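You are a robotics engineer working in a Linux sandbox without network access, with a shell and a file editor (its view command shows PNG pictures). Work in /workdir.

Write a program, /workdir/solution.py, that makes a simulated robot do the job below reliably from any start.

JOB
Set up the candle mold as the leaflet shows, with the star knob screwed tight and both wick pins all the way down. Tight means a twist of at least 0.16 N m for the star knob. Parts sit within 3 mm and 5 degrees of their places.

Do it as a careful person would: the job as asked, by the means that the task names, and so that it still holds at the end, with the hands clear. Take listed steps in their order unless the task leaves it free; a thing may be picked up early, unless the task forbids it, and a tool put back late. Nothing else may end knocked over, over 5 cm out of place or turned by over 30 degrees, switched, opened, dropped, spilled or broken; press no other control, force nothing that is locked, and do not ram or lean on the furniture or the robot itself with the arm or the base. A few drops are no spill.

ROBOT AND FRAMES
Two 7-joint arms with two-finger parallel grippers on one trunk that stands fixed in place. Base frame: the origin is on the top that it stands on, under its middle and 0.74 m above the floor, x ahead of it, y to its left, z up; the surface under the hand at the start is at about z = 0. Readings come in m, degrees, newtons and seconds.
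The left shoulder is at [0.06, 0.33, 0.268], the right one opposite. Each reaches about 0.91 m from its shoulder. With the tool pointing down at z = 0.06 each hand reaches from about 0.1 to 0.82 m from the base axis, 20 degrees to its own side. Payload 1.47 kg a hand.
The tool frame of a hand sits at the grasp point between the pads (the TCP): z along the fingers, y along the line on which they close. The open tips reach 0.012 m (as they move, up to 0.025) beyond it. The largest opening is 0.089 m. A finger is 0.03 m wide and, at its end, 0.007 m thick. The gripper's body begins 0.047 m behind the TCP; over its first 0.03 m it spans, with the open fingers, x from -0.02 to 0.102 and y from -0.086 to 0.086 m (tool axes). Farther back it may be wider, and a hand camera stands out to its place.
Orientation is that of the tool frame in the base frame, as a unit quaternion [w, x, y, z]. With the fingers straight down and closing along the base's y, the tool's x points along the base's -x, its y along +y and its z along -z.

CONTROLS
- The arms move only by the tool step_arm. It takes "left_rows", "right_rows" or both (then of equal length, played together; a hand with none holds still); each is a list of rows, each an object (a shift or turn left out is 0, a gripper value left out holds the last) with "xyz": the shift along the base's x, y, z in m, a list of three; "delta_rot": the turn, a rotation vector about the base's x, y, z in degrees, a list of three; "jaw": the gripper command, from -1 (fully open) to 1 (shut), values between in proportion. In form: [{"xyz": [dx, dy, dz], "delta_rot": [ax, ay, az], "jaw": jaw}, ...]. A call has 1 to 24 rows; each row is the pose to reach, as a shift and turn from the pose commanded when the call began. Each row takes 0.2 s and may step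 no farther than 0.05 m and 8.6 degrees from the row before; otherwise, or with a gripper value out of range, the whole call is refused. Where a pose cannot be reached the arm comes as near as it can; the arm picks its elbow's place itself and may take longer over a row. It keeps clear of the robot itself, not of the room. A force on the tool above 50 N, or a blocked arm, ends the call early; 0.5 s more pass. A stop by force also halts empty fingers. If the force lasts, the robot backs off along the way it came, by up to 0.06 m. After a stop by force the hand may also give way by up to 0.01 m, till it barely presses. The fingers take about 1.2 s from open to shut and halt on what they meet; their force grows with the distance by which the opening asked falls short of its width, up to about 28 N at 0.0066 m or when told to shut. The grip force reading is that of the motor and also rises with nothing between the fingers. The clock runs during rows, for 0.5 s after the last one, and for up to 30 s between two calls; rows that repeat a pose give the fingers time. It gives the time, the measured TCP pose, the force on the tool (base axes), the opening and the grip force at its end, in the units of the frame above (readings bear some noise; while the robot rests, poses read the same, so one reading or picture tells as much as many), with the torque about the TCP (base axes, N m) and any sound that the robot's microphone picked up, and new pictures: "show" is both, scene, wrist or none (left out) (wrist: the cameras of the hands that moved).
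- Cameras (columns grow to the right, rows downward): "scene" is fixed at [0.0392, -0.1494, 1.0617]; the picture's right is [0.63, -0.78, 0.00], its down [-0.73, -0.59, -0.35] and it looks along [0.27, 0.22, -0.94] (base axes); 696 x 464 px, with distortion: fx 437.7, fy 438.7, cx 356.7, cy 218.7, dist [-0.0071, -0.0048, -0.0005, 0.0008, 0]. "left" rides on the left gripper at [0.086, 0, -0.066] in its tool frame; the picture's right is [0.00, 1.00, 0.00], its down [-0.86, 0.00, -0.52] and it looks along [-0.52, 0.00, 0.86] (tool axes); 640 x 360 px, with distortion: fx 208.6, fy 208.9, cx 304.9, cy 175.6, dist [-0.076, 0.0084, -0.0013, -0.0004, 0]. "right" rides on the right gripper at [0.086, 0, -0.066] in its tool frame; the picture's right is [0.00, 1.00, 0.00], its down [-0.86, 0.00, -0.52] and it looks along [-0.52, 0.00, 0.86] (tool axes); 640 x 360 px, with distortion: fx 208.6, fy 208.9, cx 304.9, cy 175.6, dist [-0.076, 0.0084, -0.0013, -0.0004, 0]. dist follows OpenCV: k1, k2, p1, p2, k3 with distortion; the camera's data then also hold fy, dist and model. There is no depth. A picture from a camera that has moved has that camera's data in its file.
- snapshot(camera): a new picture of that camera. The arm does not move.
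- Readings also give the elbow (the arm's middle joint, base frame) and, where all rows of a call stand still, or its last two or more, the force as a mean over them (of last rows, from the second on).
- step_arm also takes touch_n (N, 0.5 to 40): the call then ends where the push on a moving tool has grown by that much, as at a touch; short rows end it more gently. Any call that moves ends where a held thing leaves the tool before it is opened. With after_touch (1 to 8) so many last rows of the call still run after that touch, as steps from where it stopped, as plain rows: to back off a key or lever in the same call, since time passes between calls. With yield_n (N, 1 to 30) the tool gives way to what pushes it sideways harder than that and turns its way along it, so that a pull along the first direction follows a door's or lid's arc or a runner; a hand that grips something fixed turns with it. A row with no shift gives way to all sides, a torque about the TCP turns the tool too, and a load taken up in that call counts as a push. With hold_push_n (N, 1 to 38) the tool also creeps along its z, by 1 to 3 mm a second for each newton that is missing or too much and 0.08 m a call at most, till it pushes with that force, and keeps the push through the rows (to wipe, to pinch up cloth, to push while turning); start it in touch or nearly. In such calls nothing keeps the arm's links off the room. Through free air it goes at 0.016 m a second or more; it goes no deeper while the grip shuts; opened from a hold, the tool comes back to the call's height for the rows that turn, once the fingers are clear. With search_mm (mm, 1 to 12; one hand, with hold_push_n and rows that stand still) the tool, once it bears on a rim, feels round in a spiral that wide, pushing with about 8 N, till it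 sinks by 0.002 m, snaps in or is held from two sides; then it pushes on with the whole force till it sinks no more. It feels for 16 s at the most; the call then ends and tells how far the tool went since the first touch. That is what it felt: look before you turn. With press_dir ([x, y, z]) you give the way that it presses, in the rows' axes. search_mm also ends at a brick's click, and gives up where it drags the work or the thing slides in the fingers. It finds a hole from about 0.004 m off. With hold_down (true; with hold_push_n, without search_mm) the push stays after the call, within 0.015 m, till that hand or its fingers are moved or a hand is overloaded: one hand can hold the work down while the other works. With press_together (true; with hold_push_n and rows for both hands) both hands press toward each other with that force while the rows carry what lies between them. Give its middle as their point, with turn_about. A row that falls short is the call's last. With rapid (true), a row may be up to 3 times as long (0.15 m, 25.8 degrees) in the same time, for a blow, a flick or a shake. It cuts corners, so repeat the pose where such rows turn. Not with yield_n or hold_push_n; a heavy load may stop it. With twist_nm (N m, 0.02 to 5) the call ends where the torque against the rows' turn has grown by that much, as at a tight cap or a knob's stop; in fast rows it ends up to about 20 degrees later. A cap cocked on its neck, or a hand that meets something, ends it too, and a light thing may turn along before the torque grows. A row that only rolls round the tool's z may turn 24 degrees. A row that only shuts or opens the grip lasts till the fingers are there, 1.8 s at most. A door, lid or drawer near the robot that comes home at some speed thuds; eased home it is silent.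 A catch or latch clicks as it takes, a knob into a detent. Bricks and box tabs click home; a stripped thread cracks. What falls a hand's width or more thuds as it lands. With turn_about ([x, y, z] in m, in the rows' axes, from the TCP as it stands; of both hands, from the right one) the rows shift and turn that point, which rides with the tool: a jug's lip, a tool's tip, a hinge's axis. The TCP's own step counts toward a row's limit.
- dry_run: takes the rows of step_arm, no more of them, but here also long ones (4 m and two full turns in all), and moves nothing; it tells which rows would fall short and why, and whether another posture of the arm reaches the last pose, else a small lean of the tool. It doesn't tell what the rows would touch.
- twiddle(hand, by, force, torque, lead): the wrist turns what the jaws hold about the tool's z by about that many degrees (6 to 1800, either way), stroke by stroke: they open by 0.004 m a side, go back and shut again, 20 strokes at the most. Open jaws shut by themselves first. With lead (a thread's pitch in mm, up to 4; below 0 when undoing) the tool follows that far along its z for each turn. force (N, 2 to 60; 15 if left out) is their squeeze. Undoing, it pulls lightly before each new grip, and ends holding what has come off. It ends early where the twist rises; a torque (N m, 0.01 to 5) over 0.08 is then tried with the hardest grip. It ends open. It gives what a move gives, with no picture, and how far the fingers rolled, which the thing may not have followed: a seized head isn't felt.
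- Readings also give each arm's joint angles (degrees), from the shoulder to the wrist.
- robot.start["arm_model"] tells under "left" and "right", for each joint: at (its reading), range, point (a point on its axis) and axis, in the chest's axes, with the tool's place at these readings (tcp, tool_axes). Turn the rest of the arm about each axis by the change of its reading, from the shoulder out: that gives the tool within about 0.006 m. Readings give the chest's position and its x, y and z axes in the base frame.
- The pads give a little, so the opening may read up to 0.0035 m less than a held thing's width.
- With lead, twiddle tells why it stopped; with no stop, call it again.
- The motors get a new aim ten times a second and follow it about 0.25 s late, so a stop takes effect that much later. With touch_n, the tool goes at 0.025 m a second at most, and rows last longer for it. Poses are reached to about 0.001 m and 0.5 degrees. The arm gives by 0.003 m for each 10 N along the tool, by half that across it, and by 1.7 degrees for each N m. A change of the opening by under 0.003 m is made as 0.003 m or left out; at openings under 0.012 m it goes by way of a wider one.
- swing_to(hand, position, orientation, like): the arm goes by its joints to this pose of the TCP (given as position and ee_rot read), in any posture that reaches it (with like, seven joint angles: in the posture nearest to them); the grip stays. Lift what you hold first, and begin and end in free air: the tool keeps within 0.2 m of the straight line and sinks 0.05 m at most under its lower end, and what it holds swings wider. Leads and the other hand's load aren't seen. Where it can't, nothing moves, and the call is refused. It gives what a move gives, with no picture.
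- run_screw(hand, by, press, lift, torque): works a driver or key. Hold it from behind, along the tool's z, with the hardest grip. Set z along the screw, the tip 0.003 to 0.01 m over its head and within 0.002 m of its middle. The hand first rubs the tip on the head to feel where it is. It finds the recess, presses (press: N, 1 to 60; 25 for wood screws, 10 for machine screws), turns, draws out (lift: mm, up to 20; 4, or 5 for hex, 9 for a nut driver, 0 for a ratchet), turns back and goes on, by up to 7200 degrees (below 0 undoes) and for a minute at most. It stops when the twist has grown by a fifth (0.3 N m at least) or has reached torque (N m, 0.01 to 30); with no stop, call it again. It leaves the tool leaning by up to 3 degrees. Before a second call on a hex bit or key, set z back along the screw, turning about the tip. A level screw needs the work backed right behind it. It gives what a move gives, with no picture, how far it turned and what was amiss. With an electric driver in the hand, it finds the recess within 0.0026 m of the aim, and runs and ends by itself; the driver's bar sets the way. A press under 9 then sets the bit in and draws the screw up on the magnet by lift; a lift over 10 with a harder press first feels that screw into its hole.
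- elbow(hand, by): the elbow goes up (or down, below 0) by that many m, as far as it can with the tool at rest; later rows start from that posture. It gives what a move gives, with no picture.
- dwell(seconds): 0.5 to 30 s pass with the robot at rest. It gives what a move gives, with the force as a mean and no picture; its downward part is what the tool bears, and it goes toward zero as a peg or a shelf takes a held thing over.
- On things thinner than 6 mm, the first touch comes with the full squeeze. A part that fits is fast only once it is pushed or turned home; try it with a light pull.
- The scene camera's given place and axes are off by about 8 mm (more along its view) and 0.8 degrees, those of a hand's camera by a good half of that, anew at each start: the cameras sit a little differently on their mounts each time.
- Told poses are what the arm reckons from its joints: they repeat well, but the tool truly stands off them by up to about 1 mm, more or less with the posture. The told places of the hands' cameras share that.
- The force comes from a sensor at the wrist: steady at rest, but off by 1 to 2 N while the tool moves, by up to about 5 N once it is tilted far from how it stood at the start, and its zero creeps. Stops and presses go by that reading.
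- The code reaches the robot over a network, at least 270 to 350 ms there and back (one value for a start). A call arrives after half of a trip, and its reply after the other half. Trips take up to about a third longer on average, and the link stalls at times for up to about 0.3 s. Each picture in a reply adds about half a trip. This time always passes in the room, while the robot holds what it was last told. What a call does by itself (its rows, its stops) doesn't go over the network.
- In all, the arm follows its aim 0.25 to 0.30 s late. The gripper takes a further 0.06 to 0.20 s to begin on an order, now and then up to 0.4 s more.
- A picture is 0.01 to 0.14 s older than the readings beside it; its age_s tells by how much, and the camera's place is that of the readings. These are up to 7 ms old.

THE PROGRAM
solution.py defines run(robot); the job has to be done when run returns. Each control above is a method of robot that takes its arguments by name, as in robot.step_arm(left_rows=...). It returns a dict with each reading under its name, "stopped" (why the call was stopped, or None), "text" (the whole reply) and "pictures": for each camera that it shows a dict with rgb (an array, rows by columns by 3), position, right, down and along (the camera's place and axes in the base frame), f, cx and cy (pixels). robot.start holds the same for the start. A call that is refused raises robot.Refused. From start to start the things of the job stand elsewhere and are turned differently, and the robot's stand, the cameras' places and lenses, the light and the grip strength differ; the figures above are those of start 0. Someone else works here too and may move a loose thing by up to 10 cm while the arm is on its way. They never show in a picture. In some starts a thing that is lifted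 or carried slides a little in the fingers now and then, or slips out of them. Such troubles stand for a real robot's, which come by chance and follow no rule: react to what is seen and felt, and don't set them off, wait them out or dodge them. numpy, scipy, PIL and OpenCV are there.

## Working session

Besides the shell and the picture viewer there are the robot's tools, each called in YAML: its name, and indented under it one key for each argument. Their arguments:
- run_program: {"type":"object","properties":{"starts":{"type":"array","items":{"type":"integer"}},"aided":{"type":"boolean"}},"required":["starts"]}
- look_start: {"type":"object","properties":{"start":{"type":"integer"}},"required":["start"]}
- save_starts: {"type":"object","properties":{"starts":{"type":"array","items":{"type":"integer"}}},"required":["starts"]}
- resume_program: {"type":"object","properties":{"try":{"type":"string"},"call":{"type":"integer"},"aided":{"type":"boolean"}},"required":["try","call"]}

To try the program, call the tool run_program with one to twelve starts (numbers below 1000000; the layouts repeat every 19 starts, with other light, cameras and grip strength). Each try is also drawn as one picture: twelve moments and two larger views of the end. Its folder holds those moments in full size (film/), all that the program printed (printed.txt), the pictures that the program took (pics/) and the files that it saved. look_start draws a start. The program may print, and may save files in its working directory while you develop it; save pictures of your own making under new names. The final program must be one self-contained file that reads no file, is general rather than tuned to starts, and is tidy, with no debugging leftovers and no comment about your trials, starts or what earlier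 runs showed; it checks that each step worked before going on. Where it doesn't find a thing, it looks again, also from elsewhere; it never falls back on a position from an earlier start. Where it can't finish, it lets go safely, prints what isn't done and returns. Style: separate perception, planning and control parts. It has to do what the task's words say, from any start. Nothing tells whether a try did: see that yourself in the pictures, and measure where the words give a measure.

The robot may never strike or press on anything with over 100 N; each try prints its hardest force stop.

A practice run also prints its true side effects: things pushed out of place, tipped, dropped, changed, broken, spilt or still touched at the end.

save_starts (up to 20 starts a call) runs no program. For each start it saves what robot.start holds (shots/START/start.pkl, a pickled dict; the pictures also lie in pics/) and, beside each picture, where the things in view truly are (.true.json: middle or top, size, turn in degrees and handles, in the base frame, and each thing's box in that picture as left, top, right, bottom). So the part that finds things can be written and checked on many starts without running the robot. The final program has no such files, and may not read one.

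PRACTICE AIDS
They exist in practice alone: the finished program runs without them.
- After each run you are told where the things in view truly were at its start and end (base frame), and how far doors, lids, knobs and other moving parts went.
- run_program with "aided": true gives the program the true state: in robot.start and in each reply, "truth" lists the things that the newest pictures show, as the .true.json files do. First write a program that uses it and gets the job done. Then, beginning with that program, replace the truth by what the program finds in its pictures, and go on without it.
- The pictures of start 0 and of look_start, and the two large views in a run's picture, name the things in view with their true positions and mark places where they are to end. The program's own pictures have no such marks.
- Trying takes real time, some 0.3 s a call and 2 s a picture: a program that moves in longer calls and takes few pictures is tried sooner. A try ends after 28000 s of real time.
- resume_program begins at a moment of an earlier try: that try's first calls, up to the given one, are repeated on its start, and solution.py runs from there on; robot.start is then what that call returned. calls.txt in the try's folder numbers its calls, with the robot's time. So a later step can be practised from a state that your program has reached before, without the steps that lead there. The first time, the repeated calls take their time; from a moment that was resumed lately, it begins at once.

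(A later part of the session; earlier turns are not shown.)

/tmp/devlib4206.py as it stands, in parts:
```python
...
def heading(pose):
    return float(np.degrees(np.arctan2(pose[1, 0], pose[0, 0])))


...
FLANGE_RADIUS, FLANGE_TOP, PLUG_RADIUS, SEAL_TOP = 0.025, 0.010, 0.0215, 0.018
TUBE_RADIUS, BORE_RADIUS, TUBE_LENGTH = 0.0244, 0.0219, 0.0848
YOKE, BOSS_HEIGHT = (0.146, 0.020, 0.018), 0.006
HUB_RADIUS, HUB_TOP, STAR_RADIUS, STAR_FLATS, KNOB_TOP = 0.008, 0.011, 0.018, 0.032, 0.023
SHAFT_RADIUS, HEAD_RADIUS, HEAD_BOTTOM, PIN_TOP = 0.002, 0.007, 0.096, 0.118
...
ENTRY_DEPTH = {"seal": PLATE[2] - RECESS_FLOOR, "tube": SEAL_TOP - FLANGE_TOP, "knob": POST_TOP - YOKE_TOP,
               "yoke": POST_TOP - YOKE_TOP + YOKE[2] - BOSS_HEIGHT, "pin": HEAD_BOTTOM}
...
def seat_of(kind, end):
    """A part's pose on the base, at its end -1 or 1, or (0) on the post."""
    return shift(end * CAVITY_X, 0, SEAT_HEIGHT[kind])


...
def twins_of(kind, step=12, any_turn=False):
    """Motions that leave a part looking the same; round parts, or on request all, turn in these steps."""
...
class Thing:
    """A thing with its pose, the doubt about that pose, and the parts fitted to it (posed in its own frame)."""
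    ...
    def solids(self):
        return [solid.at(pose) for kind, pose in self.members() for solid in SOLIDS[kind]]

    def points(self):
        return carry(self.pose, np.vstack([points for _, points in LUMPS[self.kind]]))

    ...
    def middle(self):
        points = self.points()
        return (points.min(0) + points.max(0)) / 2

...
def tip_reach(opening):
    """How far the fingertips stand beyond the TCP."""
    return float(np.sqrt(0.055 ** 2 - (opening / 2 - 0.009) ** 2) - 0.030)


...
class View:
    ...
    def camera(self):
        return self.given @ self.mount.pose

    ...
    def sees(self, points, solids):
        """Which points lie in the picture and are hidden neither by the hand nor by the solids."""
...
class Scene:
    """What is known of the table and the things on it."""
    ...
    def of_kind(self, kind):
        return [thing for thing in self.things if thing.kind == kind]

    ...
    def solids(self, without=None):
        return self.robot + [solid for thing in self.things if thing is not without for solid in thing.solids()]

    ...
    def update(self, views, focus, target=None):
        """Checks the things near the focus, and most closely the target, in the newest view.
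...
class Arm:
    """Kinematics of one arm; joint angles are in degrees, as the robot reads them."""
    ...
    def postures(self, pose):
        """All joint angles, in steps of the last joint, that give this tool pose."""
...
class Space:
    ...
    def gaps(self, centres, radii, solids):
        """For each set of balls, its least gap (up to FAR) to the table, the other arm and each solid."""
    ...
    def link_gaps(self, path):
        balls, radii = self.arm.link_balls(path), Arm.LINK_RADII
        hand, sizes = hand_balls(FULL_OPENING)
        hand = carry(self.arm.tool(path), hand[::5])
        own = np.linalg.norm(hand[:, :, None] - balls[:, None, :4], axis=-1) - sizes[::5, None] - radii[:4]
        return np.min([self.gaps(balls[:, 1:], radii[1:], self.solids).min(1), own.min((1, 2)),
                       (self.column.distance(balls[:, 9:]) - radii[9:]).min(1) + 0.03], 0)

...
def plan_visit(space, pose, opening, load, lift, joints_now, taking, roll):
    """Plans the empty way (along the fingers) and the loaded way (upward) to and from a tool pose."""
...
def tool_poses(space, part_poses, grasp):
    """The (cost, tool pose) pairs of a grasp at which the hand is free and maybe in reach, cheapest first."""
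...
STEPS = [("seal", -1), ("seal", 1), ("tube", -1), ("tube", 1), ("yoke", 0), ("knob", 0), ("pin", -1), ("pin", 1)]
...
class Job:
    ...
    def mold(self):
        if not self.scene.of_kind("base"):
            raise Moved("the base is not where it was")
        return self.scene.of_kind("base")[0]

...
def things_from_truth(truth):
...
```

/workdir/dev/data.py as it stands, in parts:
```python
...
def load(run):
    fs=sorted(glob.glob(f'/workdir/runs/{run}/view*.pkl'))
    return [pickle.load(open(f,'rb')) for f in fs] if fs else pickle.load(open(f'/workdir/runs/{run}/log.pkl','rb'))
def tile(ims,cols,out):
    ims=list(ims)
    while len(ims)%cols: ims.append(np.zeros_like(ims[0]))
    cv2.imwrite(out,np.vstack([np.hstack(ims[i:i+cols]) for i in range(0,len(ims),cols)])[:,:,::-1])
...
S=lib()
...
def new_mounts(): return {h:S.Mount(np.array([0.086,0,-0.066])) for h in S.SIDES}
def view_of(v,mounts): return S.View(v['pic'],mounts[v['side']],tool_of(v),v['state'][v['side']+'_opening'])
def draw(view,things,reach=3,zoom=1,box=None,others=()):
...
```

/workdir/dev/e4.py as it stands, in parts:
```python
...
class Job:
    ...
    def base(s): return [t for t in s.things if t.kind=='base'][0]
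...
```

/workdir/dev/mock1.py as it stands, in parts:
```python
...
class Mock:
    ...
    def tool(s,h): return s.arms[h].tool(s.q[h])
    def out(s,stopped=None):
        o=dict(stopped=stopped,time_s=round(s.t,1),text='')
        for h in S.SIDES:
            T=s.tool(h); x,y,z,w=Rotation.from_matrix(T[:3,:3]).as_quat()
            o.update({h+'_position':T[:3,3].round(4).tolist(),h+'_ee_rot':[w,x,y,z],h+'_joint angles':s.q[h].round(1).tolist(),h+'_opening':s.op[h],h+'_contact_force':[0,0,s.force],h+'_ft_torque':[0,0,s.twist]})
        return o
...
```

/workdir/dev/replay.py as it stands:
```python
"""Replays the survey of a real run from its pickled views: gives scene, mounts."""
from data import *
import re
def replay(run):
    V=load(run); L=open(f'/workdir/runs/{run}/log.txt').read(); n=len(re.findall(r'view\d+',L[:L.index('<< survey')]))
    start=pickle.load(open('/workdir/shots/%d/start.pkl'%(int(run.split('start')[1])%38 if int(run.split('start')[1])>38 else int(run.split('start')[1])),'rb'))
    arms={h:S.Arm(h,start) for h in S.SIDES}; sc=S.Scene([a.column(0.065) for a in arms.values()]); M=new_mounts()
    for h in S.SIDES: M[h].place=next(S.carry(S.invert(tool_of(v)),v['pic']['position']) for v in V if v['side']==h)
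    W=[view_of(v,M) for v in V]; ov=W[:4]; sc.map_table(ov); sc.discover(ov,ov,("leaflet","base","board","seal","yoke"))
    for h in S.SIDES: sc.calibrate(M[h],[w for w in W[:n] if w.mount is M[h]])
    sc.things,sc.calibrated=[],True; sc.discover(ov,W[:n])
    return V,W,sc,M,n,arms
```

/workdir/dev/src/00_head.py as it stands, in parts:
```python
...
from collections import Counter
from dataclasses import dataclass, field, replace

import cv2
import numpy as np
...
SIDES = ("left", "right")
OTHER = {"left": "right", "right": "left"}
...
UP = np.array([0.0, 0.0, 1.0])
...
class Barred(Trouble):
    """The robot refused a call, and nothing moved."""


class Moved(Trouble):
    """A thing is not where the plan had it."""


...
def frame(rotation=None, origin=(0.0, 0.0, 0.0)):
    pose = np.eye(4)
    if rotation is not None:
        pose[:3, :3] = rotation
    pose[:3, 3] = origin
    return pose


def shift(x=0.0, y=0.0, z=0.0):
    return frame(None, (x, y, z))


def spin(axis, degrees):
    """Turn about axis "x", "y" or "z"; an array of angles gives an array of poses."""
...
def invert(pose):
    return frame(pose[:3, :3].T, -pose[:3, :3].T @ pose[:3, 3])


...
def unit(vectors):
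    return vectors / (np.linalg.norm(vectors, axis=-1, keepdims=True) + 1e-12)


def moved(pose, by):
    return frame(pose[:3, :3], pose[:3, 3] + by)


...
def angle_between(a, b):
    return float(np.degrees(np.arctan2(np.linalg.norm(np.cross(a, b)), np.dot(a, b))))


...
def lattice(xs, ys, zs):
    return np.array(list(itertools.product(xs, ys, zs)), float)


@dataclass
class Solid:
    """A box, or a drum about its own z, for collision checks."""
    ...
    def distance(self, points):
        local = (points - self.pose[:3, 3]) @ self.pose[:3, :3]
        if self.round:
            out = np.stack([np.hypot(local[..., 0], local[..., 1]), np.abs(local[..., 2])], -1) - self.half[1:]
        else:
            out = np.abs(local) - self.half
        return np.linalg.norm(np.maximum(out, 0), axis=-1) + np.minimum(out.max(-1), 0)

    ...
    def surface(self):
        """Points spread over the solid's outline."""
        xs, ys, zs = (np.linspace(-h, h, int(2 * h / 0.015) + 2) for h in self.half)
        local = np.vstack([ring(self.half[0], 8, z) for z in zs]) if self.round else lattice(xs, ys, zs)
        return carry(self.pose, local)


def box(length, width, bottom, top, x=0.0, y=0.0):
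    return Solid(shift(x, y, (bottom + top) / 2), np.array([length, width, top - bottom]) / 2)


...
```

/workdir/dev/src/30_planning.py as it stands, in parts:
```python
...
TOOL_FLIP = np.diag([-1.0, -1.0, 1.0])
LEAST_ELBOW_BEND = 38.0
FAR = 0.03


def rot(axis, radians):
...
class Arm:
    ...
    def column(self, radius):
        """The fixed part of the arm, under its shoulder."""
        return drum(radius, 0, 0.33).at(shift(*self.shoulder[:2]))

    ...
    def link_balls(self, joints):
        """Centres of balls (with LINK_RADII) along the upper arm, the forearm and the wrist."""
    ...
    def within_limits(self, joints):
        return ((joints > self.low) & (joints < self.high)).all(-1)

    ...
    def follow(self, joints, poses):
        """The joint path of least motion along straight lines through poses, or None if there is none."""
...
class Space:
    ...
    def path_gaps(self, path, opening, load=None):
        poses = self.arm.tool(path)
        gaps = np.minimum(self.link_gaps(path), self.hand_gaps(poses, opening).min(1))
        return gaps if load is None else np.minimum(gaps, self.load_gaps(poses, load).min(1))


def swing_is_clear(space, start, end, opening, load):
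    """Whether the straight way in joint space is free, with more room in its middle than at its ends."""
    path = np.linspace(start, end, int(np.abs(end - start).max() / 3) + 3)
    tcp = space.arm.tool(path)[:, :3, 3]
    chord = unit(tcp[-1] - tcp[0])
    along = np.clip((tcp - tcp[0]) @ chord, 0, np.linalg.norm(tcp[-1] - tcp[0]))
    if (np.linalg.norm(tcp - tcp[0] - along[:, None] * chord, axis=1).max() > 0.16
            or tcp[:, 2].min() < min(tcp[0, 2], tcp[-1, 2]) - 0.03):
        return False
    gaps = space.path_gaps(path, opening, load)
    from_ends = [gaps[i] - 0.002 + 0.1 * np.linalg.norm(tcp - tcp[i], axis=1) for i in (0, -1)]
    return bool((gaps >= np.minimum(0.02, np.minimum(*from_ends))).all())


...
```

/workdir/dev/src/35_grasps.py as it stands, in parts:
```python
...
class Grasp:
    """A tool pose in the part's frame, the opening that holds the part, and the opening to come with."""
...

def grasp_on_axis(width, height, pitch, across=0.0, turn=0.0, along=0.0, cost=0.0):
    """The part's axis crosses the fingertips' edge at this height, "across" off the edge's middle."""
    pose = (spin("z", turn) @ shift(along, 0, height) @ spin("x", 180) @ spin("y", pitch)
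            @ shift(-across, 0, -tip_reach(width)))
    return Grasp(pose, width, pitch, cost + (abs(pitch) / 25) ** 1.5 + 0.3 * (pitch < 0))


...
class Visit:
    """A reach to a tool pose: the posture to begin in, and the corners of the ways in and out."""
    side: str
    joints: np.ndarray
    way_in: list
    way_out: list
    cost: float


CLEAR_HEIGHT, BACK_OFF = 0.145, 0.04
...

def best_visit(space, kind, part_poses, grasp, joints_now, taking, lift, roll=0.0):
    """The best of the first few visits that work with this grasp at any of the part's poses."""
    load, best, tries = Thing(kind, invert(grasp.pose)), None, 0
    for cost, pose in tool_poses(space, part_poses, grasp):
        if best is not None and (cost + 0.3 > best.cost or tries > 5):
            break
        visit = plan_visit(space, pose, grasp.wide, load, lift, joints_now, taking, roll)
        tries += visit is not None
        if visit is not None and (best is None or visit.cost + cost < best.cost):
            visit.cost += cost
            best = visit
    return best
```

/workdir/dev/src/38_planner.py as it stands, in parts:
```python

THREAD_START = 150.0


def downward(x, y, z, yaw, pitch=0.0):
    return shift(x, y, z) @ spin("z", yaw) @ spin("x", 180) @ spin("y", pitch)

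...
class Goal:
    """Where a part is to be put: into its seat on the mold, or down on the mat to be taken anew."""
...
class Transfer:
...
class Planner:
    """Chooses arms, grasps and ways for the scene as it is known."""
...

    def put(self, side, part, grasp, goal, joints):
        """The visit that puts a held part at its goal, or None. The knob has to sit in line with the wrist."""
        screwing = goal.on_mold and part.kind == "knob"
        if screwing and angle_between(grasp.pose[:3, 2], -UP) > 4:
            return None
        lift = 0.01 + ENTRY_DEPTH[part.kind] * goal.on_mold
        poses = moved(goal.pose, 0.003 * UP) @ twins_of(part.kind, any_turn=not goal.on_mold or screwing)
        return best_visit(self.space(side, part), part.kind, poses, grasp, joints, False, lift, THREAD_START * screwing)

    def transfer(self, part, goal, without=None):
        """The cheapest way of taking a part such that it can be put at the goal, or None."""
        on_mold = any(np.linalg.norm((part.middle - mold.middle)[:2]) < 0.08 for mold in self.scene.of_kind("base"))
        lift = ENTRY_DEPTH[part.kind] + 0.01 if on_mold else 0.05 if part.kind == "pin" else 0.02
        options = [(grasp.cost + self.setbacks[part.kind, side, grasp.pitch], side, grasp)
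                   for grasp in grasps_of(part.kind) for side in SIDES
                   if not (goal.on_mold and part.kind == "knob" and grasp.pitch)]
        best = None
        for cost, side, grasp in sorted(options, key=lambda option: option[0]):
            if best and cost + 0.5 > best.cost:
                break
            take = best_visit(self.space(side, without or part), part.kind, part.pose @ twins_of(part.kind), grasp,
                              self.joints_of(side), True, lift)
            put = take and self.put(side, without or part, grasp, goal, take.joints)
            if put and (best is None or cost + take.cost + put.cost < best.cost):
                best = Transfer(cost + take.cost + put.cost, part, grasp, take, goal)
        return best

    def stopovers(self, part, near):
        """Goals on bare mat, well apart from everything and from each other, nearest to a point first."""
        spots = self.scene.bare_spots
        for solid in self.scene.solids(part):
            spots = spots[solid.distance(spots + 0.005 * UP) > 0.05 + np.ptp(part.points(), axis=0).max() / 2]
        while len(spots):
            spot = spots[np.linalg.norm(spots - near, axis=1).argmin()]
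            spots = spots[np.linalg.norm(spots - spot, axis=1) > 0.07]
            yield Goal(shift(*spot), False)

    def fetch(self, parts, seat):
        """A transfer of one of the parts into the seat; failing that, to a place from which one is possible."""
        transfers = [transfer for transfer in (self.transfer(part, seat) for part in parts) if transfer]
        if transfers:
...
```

```bash
cd /workdir/dev && cp -r src src_bak_011 && python3 - <<'EOF'
import re
p='src/30_planning.py'; s=open(p).read()
i=s.index('def swing_is_clear')
s=s[:i]+'''class Route:
    """A search for swings, straight lines in joint space, from one posture to another."""

    def __init__(self, space, start, goal, opening, load, barred):
        self.space, self.arm, self.opening, self.load, self.barred = space, space.arm, opening, load, barred
        self.ends = np.array([start, goal], float)
        self.end_places = self.arm.tool(self.ends)[:, :3, 3]
        self.end_gaps = space.path_gaps(self.ends, opening, load)

    def is_clear(self, start, end):
        """Whether a swing is allowed and free, with more room away from the route's ends than at them."""
        if any(np.allclose((start, end), leg, atol=3) for leg in self.barred):
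            return False
        path = np.linspace(start, end, int(np.abs(end - start).max() / 3) + 3)
        tcp = self.arm.tool(path)[:, :3, 3]
        chord = unit(tcp[-1] - tcp[0])
        along = np.clip((tcp - tcp[0]) @ chord, 0, np.linalg.norm(tcp[-1] - tcp[0]))
        if (np.linalg.norm(tcp - tcp[0] - along[:, None] * chord, axis=1).max() > 0.16
                or tcp[:, 2].min() < min(tcp[0, 2], tcp[-1, 2]) - 0.03):
            return False
        needed = np.minimum((self.end_gaps - 0.002 + 0.1 * cdist(tcp, self.end_places)).min(1), 0.02)
        return bool((self.space.path_gaps(path, self.opening, self.load) >= needed).all())

    def usual_stops(self):
        """Postures over each end, and upright ones between the ends."""
        for seed, rise, inward in itertools.product(self.ends, (0.06, 0.14, 0.24), (0.0, 0.1, 0.2)):
            pose = self.arm.tool(seed)
            home = unit((self.arm.shoulder - pose[:3, 3]) * (1, 1, 0))
            path = self.arm.follow(seed, [moved(pose, rise * UP + inward * home)])
            if path is not None:
                yield path[-1]
        for blend, back in itertools.product(np.linspace(*self.ends, 5), (-10.0, -35.0)):
            joints = np.array([blend[0] + blend[2], back, 0.0, 85.0 - back, 0.0, 95.0, blend[6]])
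            if self.arm.within_limits(joints):
                yield joints

    def random_stops(self):
        """The postures along a way that is found by growing a tree from each end; none if the trees don't meet."""
        random, trees = np.random.default_rng(len(self.barred)), [[[end]] for end in self.ends]

        def extend(tree, target):
            trail = min(tree, key=lambda trail: np.linalg.norm(trail[-1] - target))
            while (gap := np.abs(target - trail[-1]).max()) > 0.01:
                joints = trail[-1] + (target - trail[-1]) * min(1, 30 / gap)
                if ARM_ROOM.distance(self.arm.link_balls(joints)).max() > 0 or not self.is_clear(trail[-1], joints):
                    break
                trail = trail + [joints]
                tree.append(trail)
            return trail

        for turn in range(200):
            aim = self.ends[0] + random.random() * (self.ends[1] - self.ends[0]) + random.normal(0, 20 + turn / 4, 7)
            trail = extend(trees[turn % 2], np.clip(aim, self.arm.low, self.arm.high))
            other = extend(trees[1 - turn % 2], trail[-1])
            if np.allclose(other[-1], trail[-1], atol=0.02):
                return trail[1:] + other[1:-1]
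        return []

    def shortest(self, stops):
        """The postures after the start on the shortest free way by these stops, or None."""
        nodes, queue, reached = [*self.ends, *stops], [(0.0, 0, ())], set()
        while queue:
            cost, node, trail = heapq.heappop(queue)
            if node in reached or trail and not self.is_clear(nodes[trail[-1]], nodes[node]):
                continue
            if node == 1:
                return [nodes[i] for i in trail[1:] + (1,)]
            reached.add(node)
            for other in set(range(len(nodes))) - reached:
                step, ahead, behind = (np.abs(nodes[a] - nodes[b]).max()
                                       for a, b in ((node, other), (other, 1), (node, 1)))
                heapq.heappush(queue, (cost + step + ahead - behind + 50 * (other != 1), other, trail + (node,)))
        return None

    def find(self):
        return self.shortest([]) or self.shortest(self.usual_stops()) or self.shortest(self.random_stops())
'''
s=s.replace('''FAR = 0.03
''','''FAR = 0.03
ARM_ROOM = box(1.1, 1.3, 0, 0.75, x=0.35)
''')
open(p,'w').write(s)

p='src/35_grasps.py'; s=open(p).read()
i=s.index('def grasp_on_axis'); j=s.index('@dataclass\nclass Visit')
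s=s[:i]+'''def grasp_on_axis(width, height, pitch, across=0.0, depth=0.0, turn=0.0, cost=0.0):
    """The point of the part's axis at this height lies "depth" behind the fingertips and "across" off their middle."""
    pose = (spin("z", turn) @ shift(z=height) @ spin("x", 180) @ spin("y", pitch)
            @ shift(-across, 0, depth - tip_reach(width)))
    return Grasp(pose, width, pitch, cost + 0.3 * (pitch < 0))


def usual_grasps(kind):
    """Grasps from about the part's upper side that leave its foot free for the seat."""
    for pitch in range(-60, 61, 10):
        sine, cost = np.sin(np.radians(abs(pitch))), (abs(pitch) / 25) ** 1.5
        corner = -np.sign(pitch) * min(0.008, 0.0004 * abs(pitch))
        dip = (0.015 - abs(corner)) * sine
        if kind == "seal" and abs(pitch) <= 40:
            yield grasp_on_axis(2 * FLANGE_RADIUS, 0.003 + dip, pitch, corner, cost=cost)
        elif kind == "tube":
            for grip, more in ((0.030, 0.0), (0.018, 1.0)):
                yield grasp_on_axis(2 * TUBE_RADIUS, TUBE_LENGTH - grip, pitch, corner, cost=cost + more)
        elif kind == "yoke" and abs(pitch) <= 30:
            yield grasp_on_axis(YOKE[1], 0.004 + 0.015 * sine, pitch, cost=cost)
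        elif kind == "knob":
            for width, turn, more in ((STAR_FLATS, 0, 0.0), (2 * STAR_RADIUS, 30, 1.0)):
                yield grasp_on_axis(width, max(HUB_TOP, 0.003 + 0.015 * sine), pitch, turn=turn, cost=cost + more)
        elif kind == "pin":
            yield grasp_on_axis(2 * HEAD_RADIUS, HEAD_BOTTOM + 0.003 + dip, pitch, corner, cost=cost)


# Where else a part can be pinched: (width, height on its axis, turn about its axis, least depth between the pads).
PINCHES = {"seal": [(2 * FLANGE_RADIUS, 0.006, 0, 0.001), (2 * PLUG_RADIUS, 0.013, 0, 0.002)],
           "tube": [(2 * TUBE_RADIUS, TUBE_LENGTH - 0.02, 0, 0.004)],
           "yoke": [(YOKE[1], 0.012, 0, 0.004)],
           "knob": [(STAR_FLATS, 0.017, 0, 0.003), (2 * STAR_RADIUS, 0.017, 30, 0.002)],
           "pin": [(2 * HEAD_RADIUS, 0.107, 0, 0.002)]}


def other_grasps(kind):
    """Grasps from any side, for parts that lie awkwardly."""
    for (width, height, turn, depth), pitch, across in itertools.product(PINCHES[kind], range(-180, 180, 15),
                                                                         (0.0, -0.009, 0.009)):
        depth += 0.003 * abs(np.sin(np.radians(pitch))) * (kind != "pin")
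        yield grasp_on_axis(width, height, pitch, across, depth, turn, 2 + abs(pitch) / 60 + 50 * abs(across))


'''+s[j:]
s=s.replace("def best_visit(space, kind, part_poses, grasp, joints_now, taking, lift, roll=0.0):","def best_visit(space, kind, part_poses, grasp, joints_now, taking, lift, roll=0.0):")
open(p,'w').write(s)
EOF
cat > plan1.py <<'EOF'
"""planning-only test: plan1.py layout[:variant] ...   variant: rN random layout N; kind=attitude drop"""
import sys,time,numpy as np
from mock1 import Mock,S
def scatter(m,t,rng,att,near=None):
    for _ in range(500):
        R=S.spin('z',rng.uniform(0,360))@(S.spin('x',att) if t.kind=='yoke' else S.spin('y',att)@S.spin('z',30))
        c=(near if near is not None else t.middle)*(1,1,0); d=rng.normal(size=3)*(0.06,0.06,0); u=S.Thing(t.kind,R); u.pose=S.moved(R,c+d-u.middle*(1,1,0)-(0,0,u.points()[:,2].min()))
        P=np.vstack([x.surface() for x in u.solids()])
        for b in m.things:
            if b.kind=='board' and b.solids()[0].distance(P*(1,1,0)+(0,0,0.004)).max()<0: u.pose[2,3]+=0.0091; P[:,2]+=0.0091
        if all(x.distance(P).min()>(0 if o.kind=='board' else 0.012) for o in m.things if o is not t for x in o.solids()) and m.table[2]+0.07<u.middle[1]<m.table[3]-0.07 and 0.15<u.middle[0]<min(0.85,m.table[1]-0.07): t.pose=u.pose; return
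def run(arg):
    st,_,var=arg.partition(':'); m=Mock(int(st)); t0=time.process_time(); out=[]; first=[]
    if var.startswith('r'):
        rng=np.random.default_rng(int(var[1:])*100+int(st)); b=max([t for t in m.things if t.kind=='board'],key=lambda b:-min(np.linalg.norm(b.middle-k.middle) for k in m.things if k.kind=='knob'))
        for k,atts in (('seal',[0]),('tube',[0,0,90]),('knob',[0,0,0,54,90])):
            t=min([t for t in m.things if t.kind==k],key=lambda t:np.linalg.norm(t.middle-b.middle)); scatter(m,t,rng,rng.choice(atts),b.middle)
    elif var:
        k,_,att=var.partition('='); att,_,seed=att.partition('/'); rng=np.random.default_rng(int(seed or 0)*100+int(st)); t=[t for t in m.things if t.kind==k][-1]; scatter(m,t,rng,float(att),(t.middle+m.base.middle)/2); first=[k]
    sc=S.Scene([a.column(0.065) for a in m.arms.values()]); sc.things=m.things; x0,x1,y0,y1=m.table
    sc.bare_spots=S.lattice(np.arange(0.14,x1-0.04,0.02),np.arange(y0+0.04,y1-0.04,0.02),(0,))
    P=S.Planner(m.arms,sc,m.q.get); m.q.update(P.rest)
    def swing(h,q,load=None):
        r=S.Route(P.space(h,other_joints=m.q[S.OTHER[h]]),m.q[h],q,0.06,load,[]).find()
        if r is None: out.append('NOWAY')
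        elif len(r)>3: out.append(f'~{len(r)}')
        m.q[h]=q
    for step in S.STEPS:
        quick=first and step[0] not in first
        for k in range(6):
            seat=S.Goal(m.base.pose@S.seat_of(*step),True); t1=time.process_time()
            if quick: part=sc.of_kind(step[0])[0]; break
            try: tr=P.fetch(sc.of_kind(step[0]),seat)
            except S.Trouble: out.append(f'FAIL:{step[0]}[{time.process_time()-t1:.0f}s]'); part=min(sc.of_kind(step[0]),key=lambda t:-t.tilt); print('   ',part.kind,part.middle.round(3),round(part.tilt),round(np.degrees(np.arctan2(part.pose[1,2],part.pose[0,2])))); break
            h=tr.take.side; part=tr.part; dt=time.process_time()-t1
            out.append(f'{step[0][:2]}:{h[0]}{tr.grasp.pitch}({tr.cost:.0f})'+'*'*(not tr.goal.on_mold)+(f'[{dt:.0f}s]' if dt>6 else ''))
            if np.abs(m.q[S.OTHER[h]]-P.rest[S.OTHER[h]]).max()>1: swing(S.OTHER[h],P.rest[S.OTHER[h]])
            swing(h,tr.take.joints); m.q[h]=m.arms[h].follow(m.q[h],tr.take.way_in[1:]+tr.take.way_out)[-1] if m.arms[h].follow(m.q[h],tr.take.way_in[1:]+tr.take.way_out) is not None else m.q[h]
            sc.held=part; put=P.put(h,part,tr.grasp,tr.goal,m.q[h])
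            if put is None: out.append('NOPUT'); sc.held=None; break
            swing(h,put.joints,S.Thing(part.kind,S.invert(tr.grasp.pose))); sc.held=None
            part.pose=put.way_in[-1]@S.invert(tr.grasp.pose); part.pose[2,3]-=part.points()[:,2].min(); q=m.arms[h].follow(m.q[h],put.way_in[1:]+put.way_out); m.q[h]=m.q[h] if q is None else q[-1]
            if tr.goal.on_mold: break
            out[-1]+=f'{part.tilt:.0f}' if part.tilt>2 else ''
        else: out.append('LOOP')
        sc.things.remove(part); m.base.fitted.append(S.Thing(step[0],S.seat_of(*step)))
    print(arg,' '.join(out),f'cpu {time.process_time()-t0:.0f}',flush=True)
for a in sys.argv[1:]: run(a)
EOF
python3 - <<'EOF'
p='/workdir/dev/src/38_planner.py'; s=open(p).read()
i=s.index('    def put(self')
s=s[:i]+'''    def put(self, side, part, grasp, goal, joints):
        """The visit that puts a held part at its goal, or None.

        The knob has to sit in line with the wrist. If the fingers are in the way, a part may be let go
        a little over the mat, and a pin a little over its seat.
        """
        screwing = goal.on_mold and part.kind == "knob"
        if screwing and angle_between(grasp.pose[:3, 2], -UP) > 4:
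            return None
        if goal.on_mold:
            poses = goal.pose @ twins_of(part.kind, any_turn=screwing)
        else:
            upright = frame(goal.pose[:3, :3]) @ twins_of(part.kind)
            poses = (shift(*goal.pose[:3, 3]) @ spin("z", np.arange(0, 360, 15))
                     @ min(upright, key=lambda pose: abs((pose @ grasp.pose)[2, 1]) + (pose @ grasp.pose)[2, 2]))
        space = self.space(side, part)
        for gap in (0.0, 0.008, 0.016) if part.kind == "pin" or not goal.on_mold else (0.0,):
            lift = 0.01 + (ENTRY_DEPTH[part.kind] - gap) * goal.on_mold
            visit = best_visit(space, part.kind, shift(z=0.003 + gap) @ poses, grasp, joints, False, lift,
                               THREAD_START * screwing)
            if visit:
                return replace(visit, cost=visit.cost + 200 * gap, gap=gap)
        return None

    def takes(self, part, without):
        """The ways of taking a part, cheapest grasps first, each with its least cost and the planner of its visit."""
        on_mold = any(np.linalg.norm((part.middle - mold.middle)[:2]) < 0.08 for mold in self.scene.of_kind("base"))
        lift = ENTRY_DEPTH[part.kind] + 0.01 if on_mold else 0.05 if part.kind == "pin" else 0.02
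        poses, spaces = part.pose @ twins_of(part.kind), {side: self.space(side, without) for side in SIDES}
        options = [(grasp.cost + self.setbacks[part.kind, side, grasp.pitch], side, grasp)
                   for grasp in [*usual_grasps(part.kind), *other_grasps(part.kind)] for side in SIDES]
        visit = cache(lambda side, grasp: best_visit(spaces[side], part.kind, poses, grasp, self.joints_of(side),
                                                     True, lift))
        return sorted(options, key=lambda option: option[0]), visit

    def transfer(self, part, takes, goal, limit, without):
        """The cheapest way, if there is one under the limit, of taking a part such that it can be put at the goal."""
        options, visit = takes
        best = None
        for cost, side, grasp in options:
            if cost + 1 > limit:
                break
            take = not (goal.on_mold and part.kind == "knob" and grasp.pitch) and visit(side, grasp)
            put = take and cost + take.cost < limit and self.put(side, without, grasp, goal, take.joints)
            if put and cost + take.cost + put.cost < limit:
                best = Transfer(cost + take.cost + put.cost, part, grasp, take, goal)
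                limit = best.cost
        return best

    def stopovers(self, part, near, attitude=np.eye(4)):
        """Goals on bare mat, well apart from everything and from each other, nearest to a point first."""
        spots, lying = self.scene.bare_spots, Thing(part.kind, frame(attitude[:3, :3]))
        for solid in self.scene.solids(part):
            spots = spots[solid.distance(spots + 0.005 * UP) > 0.05 + np.ptp(part.points(), axis=0).max() / 2]
        while len(spots):
            spot = spots[np.linalg.norm(spots - near, axis=1).argmin()]
            spots = spots[np.linalg.norm(spots - spot, axis=1) > 0.07]
            yield Goal(moved(lying.pose, spot - lying.points()[:, 2].min() * UP), False)

    def handy_stops(self, part, seat):
        """Stopovers from which the upright part is easily fitted, with the cost of that."""
        for stop in itertools.islice(self.stopovers(part, (part.middle + 2 * seat.pose[:3, 3]) / 3), 8):
            standing = Thing(part.kind, stop.pose)
            onward = self.transfer(standing, self.takes(standing, part), seat, 7, part)
            if onward:
                yield onward.cost, stop

    def fetch(self, parts, seat):
        """A transfer of one of the parts into the seat, or to a place from which that is easier.

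        A part that can't be stood up at once is laid on its side, or just brought to an open place.
        """
        takes = {part: self.takes(part, part) for part in parts}
        best, limit = None, 30
        for part in parts:
            best = self.transfer(part, takes[part], seat, limit, part) or best
            limit = best.cost if best else limit
        for part in parts if limit > 7 and parts[0].kind != "pin" else ():
            for cost, stop in itertools.islice(self.handy_stops(part, seat), 3):
                transfer = self.transfer(part, takes[part], stop, limit - cost - STOPOVER_COST, part)
                if transfer:
                    best, limit = transfer, transfer.cost + cost + STOPOVER_COST
        if best:
            return best
        for part in parts:
            for attitude in [ON_ITS_SIDE] * (part.tilt > 100 and part.kind in ("seal", "knob")) + [part.pose]:
                stops = (stop for stop in self.stopovers(part, OPEN_PLACE, attitude)
                         if np.linalg.norm(stop.pose[:2, 3] - part.pose[:2, 3]) > 0.06)
                for stop in itertools.islice(stops, 4):
                    if transfer := self.transfer(part, takes[part], stop, limit, part):
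                        return transfer
        raise Stuck(f"no way was found to take the {parts[0].kind}")
'''
s=s.replace('THREAD_START = 150.0\n','''THREAD_START = 150.0
STOPOVER_COST = 1.5
OPEN_PLACE = np.array([0.5, -0.1, 0.0])
ON_ITS_SIDE = spin("y", 88) @ spin("z", 30)
''')
open(p,'w').write(s)
p='/workdir/dev/src/35_grasps.py'; s=open(p).read()
s=s.replace('''    way_out: list
    cost: float
''','''    way_out: list
    cost: float
    gap: float = 0.0
''').replace('the corners of the ways in and out."""','the corners of the ways in and out, and the gap under the part."""')
open(p,'w').write(s)
p='/workdir/dev/src/00_head.py'; s=open(p).read()
s=s.replace('from dataclasses import dataclass, field, replace\n','from dataclasses import dataclass, field, replace\nfrom functools import cache\n')
s=s.replace('''class Moved(Trouble):''','''class Stuck(Trouble):
    """No plan was found for the scene as it is known."""


class Moved(Trouble):''').replace('"""The robot refused a call, and nothing moved."""','"""The arm has no way to a posture, or the robot refused it."""')
open(p,'w').write(s)
EOF
export OMP_NUM_THREADS=1; python3 --version; (python3 plan1.py 0 7 8 10 14 15 18 1 5 > /tmp/o1 2>&1 & python3 plan1.py 4 13 16 2 3 6 9 11 17 > /tmp/o2 2>&1; wait); cat /tmp/o1 /tmp/o2
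```

```text
Python 3.13.15
0 se:r10(3)[14s] se:r-30(6) tu:r10(1) tu:r60(6)[12s] yo:r0(3) kn:r0(6) pi:r10(1) pi:l0(1) cpu 40
7 se:l0(3)[18s] se:r-30(7)[11s] tu:r10(1) tu:l0(1) yo:r0(3) kn:l0(1) pi:r0(1) pi:r0(1) cpu 36
8 se:l10(4)[40s] se:r-30(7)[12s] tu:r10(2) tu:r-40(6)[12s] yo:r0(3) kn:l0(1) pi:r0(1) pi:r0(1) cpu 70
10 se:r10(3)[7s] se:l-30(7)[6s] tu:r10(1) tu:l-60(6)[15s] yo:r0(3) kn:r0(6) pi:r10(1) pi:r0(1) cpu 36
14 se:l0(4)[24s] se:r-30(7)[11s] tu:r10(2) tu:r60(6)[12s] yo:r0(3) kn:l0(1) pi:r0(1) pi:r0(1) cpu 52
15 se:l10(4)[19s] se:r-30(7)[13s] tu:r10(2) tu:r60(6)[13s] yo:r0(3) kn:l0(1) pi:r0(1) pi:r0(1) cpu 51
18 se:l-10(4)[25s] se:r-30(7)[6s] tu:l0(1) tu:r10(2) yo:r0(3) kn:l-90(5)*90 kn:r90(5)*90 kn:r60(7)*[7s] kn:r0(1) pi:r10(1) pi:l0(1) cpu 54
1 se:l10(3) se:r0(2) tu:r0(1) tu:l20(2) yo:r10(4) kn:l0(1) pi:l0(1) pi:l0(1) cpu 9
5 se:l10(2) se:r0(2) tu:r0(0) tu:l20(2) yo:r10(3) kn:l0(1) pi:l0(1) pi:l0(1) cpu 8
    tube [0.846 0.093 0.025] 90 -138
4 se:l0(2) se:r0(2) tu:l0(1) FAIL:tube[1s] yo:l0(2) kn:l0(1) pi:l0(1) pi:r0(1) cpu 5
13 se:l0(2) se:r0(2) tu:l0(1) tu:l10(1) yo:l0(2) kn:l90(6)*54 kn:l-45(9)* kn:l0(1) pi:l0(1) pi:l10(1) cpu 13
16 se:l10(2) se:r10(3) tu:l0(1) tu:l20(2) yo:r10(3) kn:l0(1) pi:r0(1) pi:l0(1) cpu 8
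2 se:l0(2) se:l10(3) tu:l0(1) tu:r10(1) yo:r0(2) kn:l20(3)* kn:l0(1) pi:l0(1) pi:l10(1) cpu 6
3 se:l0(2) se:r0(2) tu:l0(1) tu:r-45(6) yo:r0(3) kn:l0(1) pi:l0(1) pi:l0(1) cpu 8
6 se:r0(1) se:l0(3) tu:l0(1) tu:l20(2) yo:l0(2) kn:l10(1)* kn:l0(0) pi:l0(1) pi:r10(1) cpu 7
9 se:l0(2) se:r10(2) tu:l0(1) tu:l30(3) yo:l0(2) kn:l10(1)* kn:l0(1) pi:l0(1) pi:r0(1) cpu 5
11 se:l0(2) se:r10(3) tu:l0(1) tu:r10(1) yo:r0(2) kn:l10(2)* kn:r0(1) pi:r0(1) pi:r0(1) cpu 7
17 se:r0(2) se:l0(3) tu:l0(1) tu:r-50(6) yo:r0(2) kn:r10(2)* kn:r0(1) pi:r0(1) pi:r0(1) cpu 8
```

```bash
cd /workdir/dev && export OMP_NUM_THREADS=1 && cat > q6.py <<'EOF'
from mock1 import *
m=Mock(4); sc=S.Scene([a.column(0.065) for a in m.arms.values()]); sc.things=m.things
print([(t.kind,(t.middle*1000).round().tolist(),round(t.tilt),round(S.heading(t.pose))) for t in sc.things])
P=S.Planner(m.arms,sc,m.q.get); part=max(sc.of_kind('tube'),key=lambda t:t.tilt); sc.things=[t for t in sc.things if t.kind!='seal']
for side in S.SIDES:
  sp=P.space(side,part); n=0
  for g in [*S.usual_grasps('tube'),*S.other_grasps('tube')]:
    for c,T in S.tool_poses(sp,part.pose@S.twins_of('tube'),g):
        q=sp.arm.postures(T)
        if len(q):
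            lg=sp.link_gaps(q); n+=1
            if n<25: print(side,g.pitch,round(g.cost,1),T[:3,3].round(3),T[:3,2].round(2),T[:3,0].round(2),len(q),round(lg.max()*1000),q[lg.argmax()].round())
  print(side,n)
EOF
python3 q6.py; ls /workdir/shots/4/pics
```

```text
[('base', [480.0, -54.0, 68.0], 0, -18), ('seal', [317.0, -95.0, 18.0], 0, 0), ('tube', [230.0, -35.0, 52.0], 0, 0), ('pin', [319.0, -27.0, 70.0], 0, 0), ('holder', [319.0, -27.0, 24.0], 0, 0), ('seal', [712.0, -91.0, 18.0], 0, 142), ('tube', [846.0, 93.0, 25.0], 90, -48), ('pin', [681.0, -29.0, 70.0], 0, 0), ('holder', [681.0, -29.0, 24.0], 0, 0), ('yoke', [275.0, 32.0, 18.0], 0, 0), ('knob', [691.0, 26.0, 21.0], 0, -131), ('leaflet', [559.0, 166.0, 132.0], 0, -5), ('board', [275.0, -40.0, 4.0], 0, 0), ('board', [725.0, -40.0, 4.0], 0, 0)]
left 0
right -50 4.1 [0.812 0.064 0.037] [ 0.53  0.37 -0.76] [0.52 0.56 0.64] 69 -1 [   9.  111.  127.   40. -135.   55.   -3.]
right -40 2.3 [0.821 0.069 0.033] [ 0.52  0.56 -0.64] [0.53 0.37 0.76] 54 -12 [  9.  90.  50.  38. -37.  17. -15.]
right -30 3.2 [0.825 0.067 0.041] [ 0.54  0.69 -0.48] [0.55 0.14 0.82] 73 -8 [  3. 101.  78.  39. -53.  15. -18.]
right 3
000_left.json
000_left.png
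000_left.true.json
000_right.json
000_right.png
000_right.true.json
000_scene.json
000_scene.png
000_scene.true.json
```

```bash
cd /workdir/dev && export OMP_NUM_THREADS=1 && cat >> q6.py <<'EOF'
print('----')
sp=P.space('right',part); names=['table','other']+[t.kind for t in sc.things if t is not part for _ in t.solids()]+['m']*4
for bend in (38,32):
  sp.arm.low[3]=bend; R=[]
  for h in (0.02,0.012):
   for pitch in range(-75,-20,5):
    for across in (-0.009,0,0.009):
     g=S.grasp_on_axis(2*S.TUBE_RADIUS,S.TUBE_LENGTH-h,pitch,across,0.006)
     for c,T in S.tool_poses(sp,part.pose@S.twins_of('tube',6),g):
        q=sp.arm.postures(T)
        if len(q):
            lg=sp.link_gaps(q); b=q[lg.argmax()]; G=sp.gaps(sp.arm.link_balls(b[None])[:,1:],S.Arm.LINK_RADII[1:],sp.solids)[0]
            v=S.plan_visit(sp,T,g.wide,S.Thing('tube',S.invert(g.pose)),0.02,b,True,0)
            R.append((round(lg.max()*1000),h,pitch,across,names[G.argmin()],b.round().tolist(),v is not None))
  print(bend,len(R),sum(r[-1] for r in R)); [print(r) for r in sorted(R)[::-1][:7]]
EOF
python3 q6.py | sed -n '/----/,$p'
```

```text
----
38 38 2
(6, 0.012, -35, -0.009, 'pin', [3.0, 97.0, 71.0, 38.0, -35.0, 21.0, -22.0], True)
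(3, 0.012, -50, 0, 'pin', [31.0, 80.0, -10.0, 38.0, 28.0, 24.0, -33.0], True)
(1, 0.02, -30, -0.009, 'pin', [4.0, 98.0, 71.0, 38.0, -30.0, 15.0, -29.0], False)
(-2, 0.012, -30, -0.009, 'pin', [1.0, 110.0, 102.0, 40.0, -78.0, 24.0, -12.0], False)
(-2, 0.012, -40, -0.009, 'pin', [6.0, 91.0, 57.0, 38.0, -38.0, 21.0, -16.0], False)
(-2, 0.012, -45, -0.009, 'pin', [27.0, 80.0, 1.0, 38.0, 29.0, 20.0, -39.0], False)
(-3, 0.012, -50, 0.009, 'pin', [10.0, 111.0, 132.0, 38.0, -132.0, 56.0, -6.0], False)
32 48 7
(6, 0.012, -35, -0.009, 'pin', [5.0, 110.0, 115.0, 34.0, -87.0, 35.0, -14.0], True)
(6, 0.012, -55, 0.009, 'pin', [28.0, 82.0, -1.0, 32.0, 9.0, 31.0, -22.0], True)
(3, 0.012, -50, 0, 'pin', [45.0, 98.0, -91.0, 34.0, 116.0, 48.0, -42.0], True)
(2, 0.012, -50, 0.009, 'pin', [-139.0, -100.0, 81.0, 32.0, 133.0, 57.0, -40.0], True)
(1, 0.02, -30, -0.009, 'pin', [5.0, 108.0, 101.0, 33.0, -69.0, 24.0, -18.0], False)
(1, 0.012, -40, -0.009, 'pin', [7.0, 94.0, 64.0, 33.0, -34.0, 26.0, -21.0], True)
(1, 0.012, -45, 0, 'pin', [8.0, 93.0, 62.0, 32.0, -44.0, 30.0, -15.0], True)
```

```bash
cd /workdir/dev && export OMP_NUM_THREADS=1 && python3 - <<'EOF'
p='/workdir/dev/src/38_planner.py'; s=open(p).read()
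i=s.index('    def takes(self'); j=s.index('    def stopovers(')
s=s[:i]+'''    def takes(self, part, stands_for=None):
        """The ways of taking a part: (least cost, part, grasp, a function that plans the visit)."""
        on_mold = any(np.linalg.norm((part.middle - mold.middle)[:2]) < 0.08 for mold in self.scene.of_kind("base"))
        lift = ENTRY_DEPTH[part.kind] + 0.01 if on_mold else 0.05 if part.kind == "pin" else 0.02
        poses, grasps = part.pose @ twins_of(part.kind), [*usual_grasps(part.kind), *other_grasps(part.kind)]
        return [(grasp.cost + self.setbacks[part.kind, side, grasp.pitch], stands_for or part, grasp,
                 cache(partial(best_visit, space, part.kind, poses, grasp, self.joints_of(side), True, lift)))
                for side in SIDES for space in [self.space(side, stands_for or part)] for grasp in grasps]

    def transfer(self, takes, goal, limit):
        """The cheapest of the takes, if there is one under the limit, after which the part can be put at the goal."""
        best = None
        for cost, part, grasp, plan in sorted(takes, key=lambda take: take[0]):
            if cost + 1.5 > limit:
                break
            take = not (goal.on_mold and part.kind == "knob" and grasp.pitch) and plan()
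            put = take and cost + take.cost + 0.5 < limit and self.put(take.side, part, grasp, goal, take.joints)
            if put and cost + take.cost + put.cost < limit:
                best = Transfer(cost + take.cost + put.cost, part, grasp, take, goal)
                limit = best.cost
        return best

'''+s[j:]
s=s.replace('''            standing = Thing(part.kind, stop.pose)
            onward = self.transfer(standing, self.takes(standing, part), seat, 7, part)
''','''            onward = self.transfer(self.takes(Thing(part.kind, stop.pose), part), seat, 7)
''')
s=s.replace('''        takes = {part: self.takes(part, part) for part in parts}
        best, limit = None, 30
        for part in parts:
            best = self.transfer(part, takes[part], seat, limit, part) or best
            limit = best.cost if best else limit
''','''        takes = {part: self.takes(part) for part in parts}
        best = self.transfer(sum(takes.values(), []), seat, HIGHEST_COST)
        limit = best.cost if best else HIGHEST_COST
''').replace("self.transfer(part, takes[part], stop, limit - cost - STOPOVER_COST, part)","self.transfer(takes[part], stop, limit - cost - STOPOVER_COST)").replace("self.transfer(part, takes[part], stop, limit, part)","self.transfer(takes[part], stop, limit)")
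s=s.replace("STOPOVER_COST = 1.5","STOPOVER_COST, HIGHEST_COST = 1.5, 40")
open(p,'w').write(s)
p='/workdir/dev/src/00_head.py'; s=open(p).read(); open(p,'w').write(s.replace('import cache\n','import cache, partial\n'))
p='/workdir/dev/src/35_grasps.py'; s=open(p).read(); open(p,'w').write(s.replace('''"tube": [(2 * TUBE_RADIUS, TUBE_LENGTH - 0.02, 0, 0.004)]''','''"tube": [(2 * TUBE_RADIUS, TUBE_LENGTH - 0.024, 0, 0.004), (2 * TUBE_RADIUS, TUBE_LENGTH - 0.012, 0, 0.004)]'''))
p='/workdir/dev/src/30_planning.py'; s=open(p).read(); open(p,'w').write(s.replace('LEAST_ELBOW_BEND = 38.0','LEAST_ELBOW_BEND = 33.0'))
EOF
(python3 plan1.py 4 8 > /tmp/o1 2>&1 & python3 plan1.py 18 > /tmp/o2 2>&1; wait); cat /tmp/o1 /tmp/o2
cat > q7.py <<'EOF'
from replay import *
ims=[]
for run,kind in (('009_start37','knob'),('009_start32','knob'),('009_start35','seal'),('009_start27','seal')):
    V,M=load(run),new_mounts(); c=[]
    for v in V:
        for t in S.things_from_truth(v['truth']):
            if t.kind==kind and t.raw['tilt']>5:
                w=view_of(v,M)
                if w.sees(t.middle[None],[])[0]: c.append((np.linalg.norm(w.camera[:3,3]-t.middle),w,t))
    c.sort(key=lambda x:x[0]); print(run,c[0][2].raw)
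    for d,w,t in c[:3]: ims.append(draw(w,[],zoom=4,box=(t.middle,30,28)))
tile(ims,6,'/tmp/a.png')
EOF
python3 q7.py
```

```text
    tube [0.846 0.093 0.025] 90 -138
4 se:l0(2) se:r0(2) tu:l0(1) FAIL:tube[1s] yo:l0(2) kn:l0(1) pi:l0(1) pi:r0(1) cpu 5
8 se:l10(4)[31s] se:r-30(7)[11s] tu:r10(1) tu:r-40(6)[16s] yo:r0(3) kn:l0(1) pi:r0(1) pi:l0(1) cpu 63
18 se:l-10(4)[16s] se:r-30(7) tu:l0(1) tu:r10(1) yo:r0(3) kn:l-90(5)*90 kn:r-105(5)*90 kn:r-105(5)*90 kn:r-90(5)*90 kn:r-90(4)*90 kn:r90(5)*90 LOOP pi:r0(1) pi:l0(1) cpu 39
009_start37 {'centre': [0.377, -0.106, 0.016], 'yaw': 104.0, 'tilt': 90}
009_start32 {'centre': [0.822, 0.026, 0.014], 'yaw': 127.0, 'tilt': 54}
009_start35 {'centre': [0.297, 0.144, 0.015], 'yaw': 101.0, 'tilt': 17}
009_start27 {'centre': [0.163, -0.13, 0.018], 'yaw': 144.0, 'tilt': 24}
```

View /tmp/a.png

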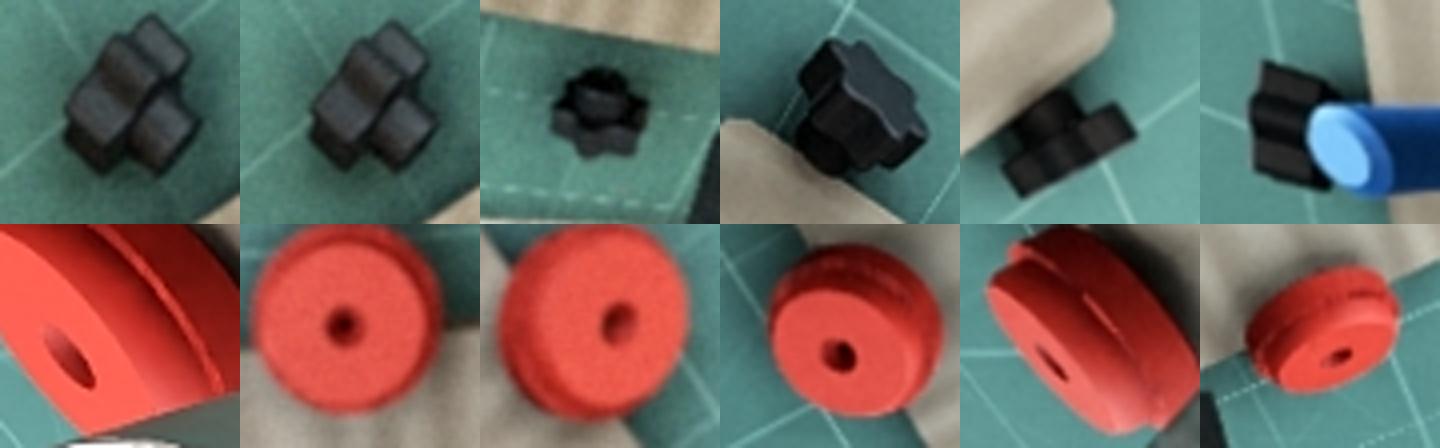

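```bash
cd /workdir/dev && export OMP_NUM_THREADS=1 && cat > q8.py <<'EOF'
from mock1 import *
m=Mock(18); sc=S.Scene([a.column(0.065) for a in m.arms.values()]); sc.things=[t for t in m.things if t.kind not in('seal','tube','yoke')]
m.base.fitted=[S.Thing(k,S.seat_of(k,e)) for k,e in S.STEPS[:5]]; x0,x1,y0,y1=m.table
sc.bare_spots=S.lattice(np.arange(0.14,x1-0.04,0.02),np.arange(y0+0.04,y1-0.04,0.02),(0,))
P=S.Planner(m.arms,sc,m.q.get); part=sc.of_kind('knob')[0]; seat=S.Goal(m.base.pose@S.seat_of('knob',0),True)
print([ (s.pose[:2,3].round(2).tolist()) for s in S.itertools.islice(P.stopovers(part,(part.middle+2*seat.pose[:3,3])/3),12)])
stops=list(P.handy_stops(part,seat)); print([(round(c,1),s.pose[:2,3].round(2).tolist()) for c,s in stops])
for c,_,g,plan in sorted(P.takes(part),key=lambda t:t[0]):
    if abs(g.pitch)<76 and plan():
        v=plan(); print(v.side,g.pitch,round(g.width,3),round(c,1),round(v.cost,1),[ (lambda p:p and (round(p.cost,1),p.gap))(P.put(v.side,part,g,s,v.joints)) for _,s in stops])
m=Mock(4); sc.things=[t for t in m.things if t.kind!='seal']; P=S.Planner(m.arms,sc,m.q.get); part=max(sc.of_kind('tube'),key=lambda t:t.tilt)
print([(plan().side,g.pitch) for c,_,g,plan in P.takes(part) if plan()])
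EOF
python3 q8.py
```

```text
[[0.16, 0.06], [0.14, 0.14], [0.42, -0.22], [0.5, -0.22], [0.44, 0.36], [0.3, -0.3], [0.22, -0.3], [0.38, -0.3], [0.46, -0.28], [0.52, 0.36], [0.58, -0.22], [0.42, 0.44]]
[(np.float64(1.3), [0.16, 0.06]), (np.float64(0.8), [0.14, 0.14]), (np.float64(1.1), [0.42, -0.22]), (np.float64(1.2), [0.5, -0.22]), (np.float64(1.0), [0.44, 0.36]), (np.float64(1.2), [0.3, -0.3]), (np.float64(6.3), [0.22, -0.3]), (np.float64(1.3), [0.38, -0.3])]
left -75 0.036 3.5 1.0 [None, None, None, None, None, None, None, None]
right -75 0.036 3.5 1.5 [None, None, None, None, None, None, None, None]
left -60 0.036 3.8 1.1 [None, None, None, None, None, None, None, None]
right -60 0.036 3.8 1.6 [None, None, None, None, None, None, None, None]
left -75 0.036 4.0 0.9 [None, None, None, None, None, None, None, None]
left -75 0.036 4.0 1.0 [None, None, None, None, None, None, None, None]
right -75 0.036 4.0 1.5 [None, None, None, None, None, None, None, None]
right -75 0.036 4.0 1.5 [None, None, None, None, None, None, None, None]
[]
```

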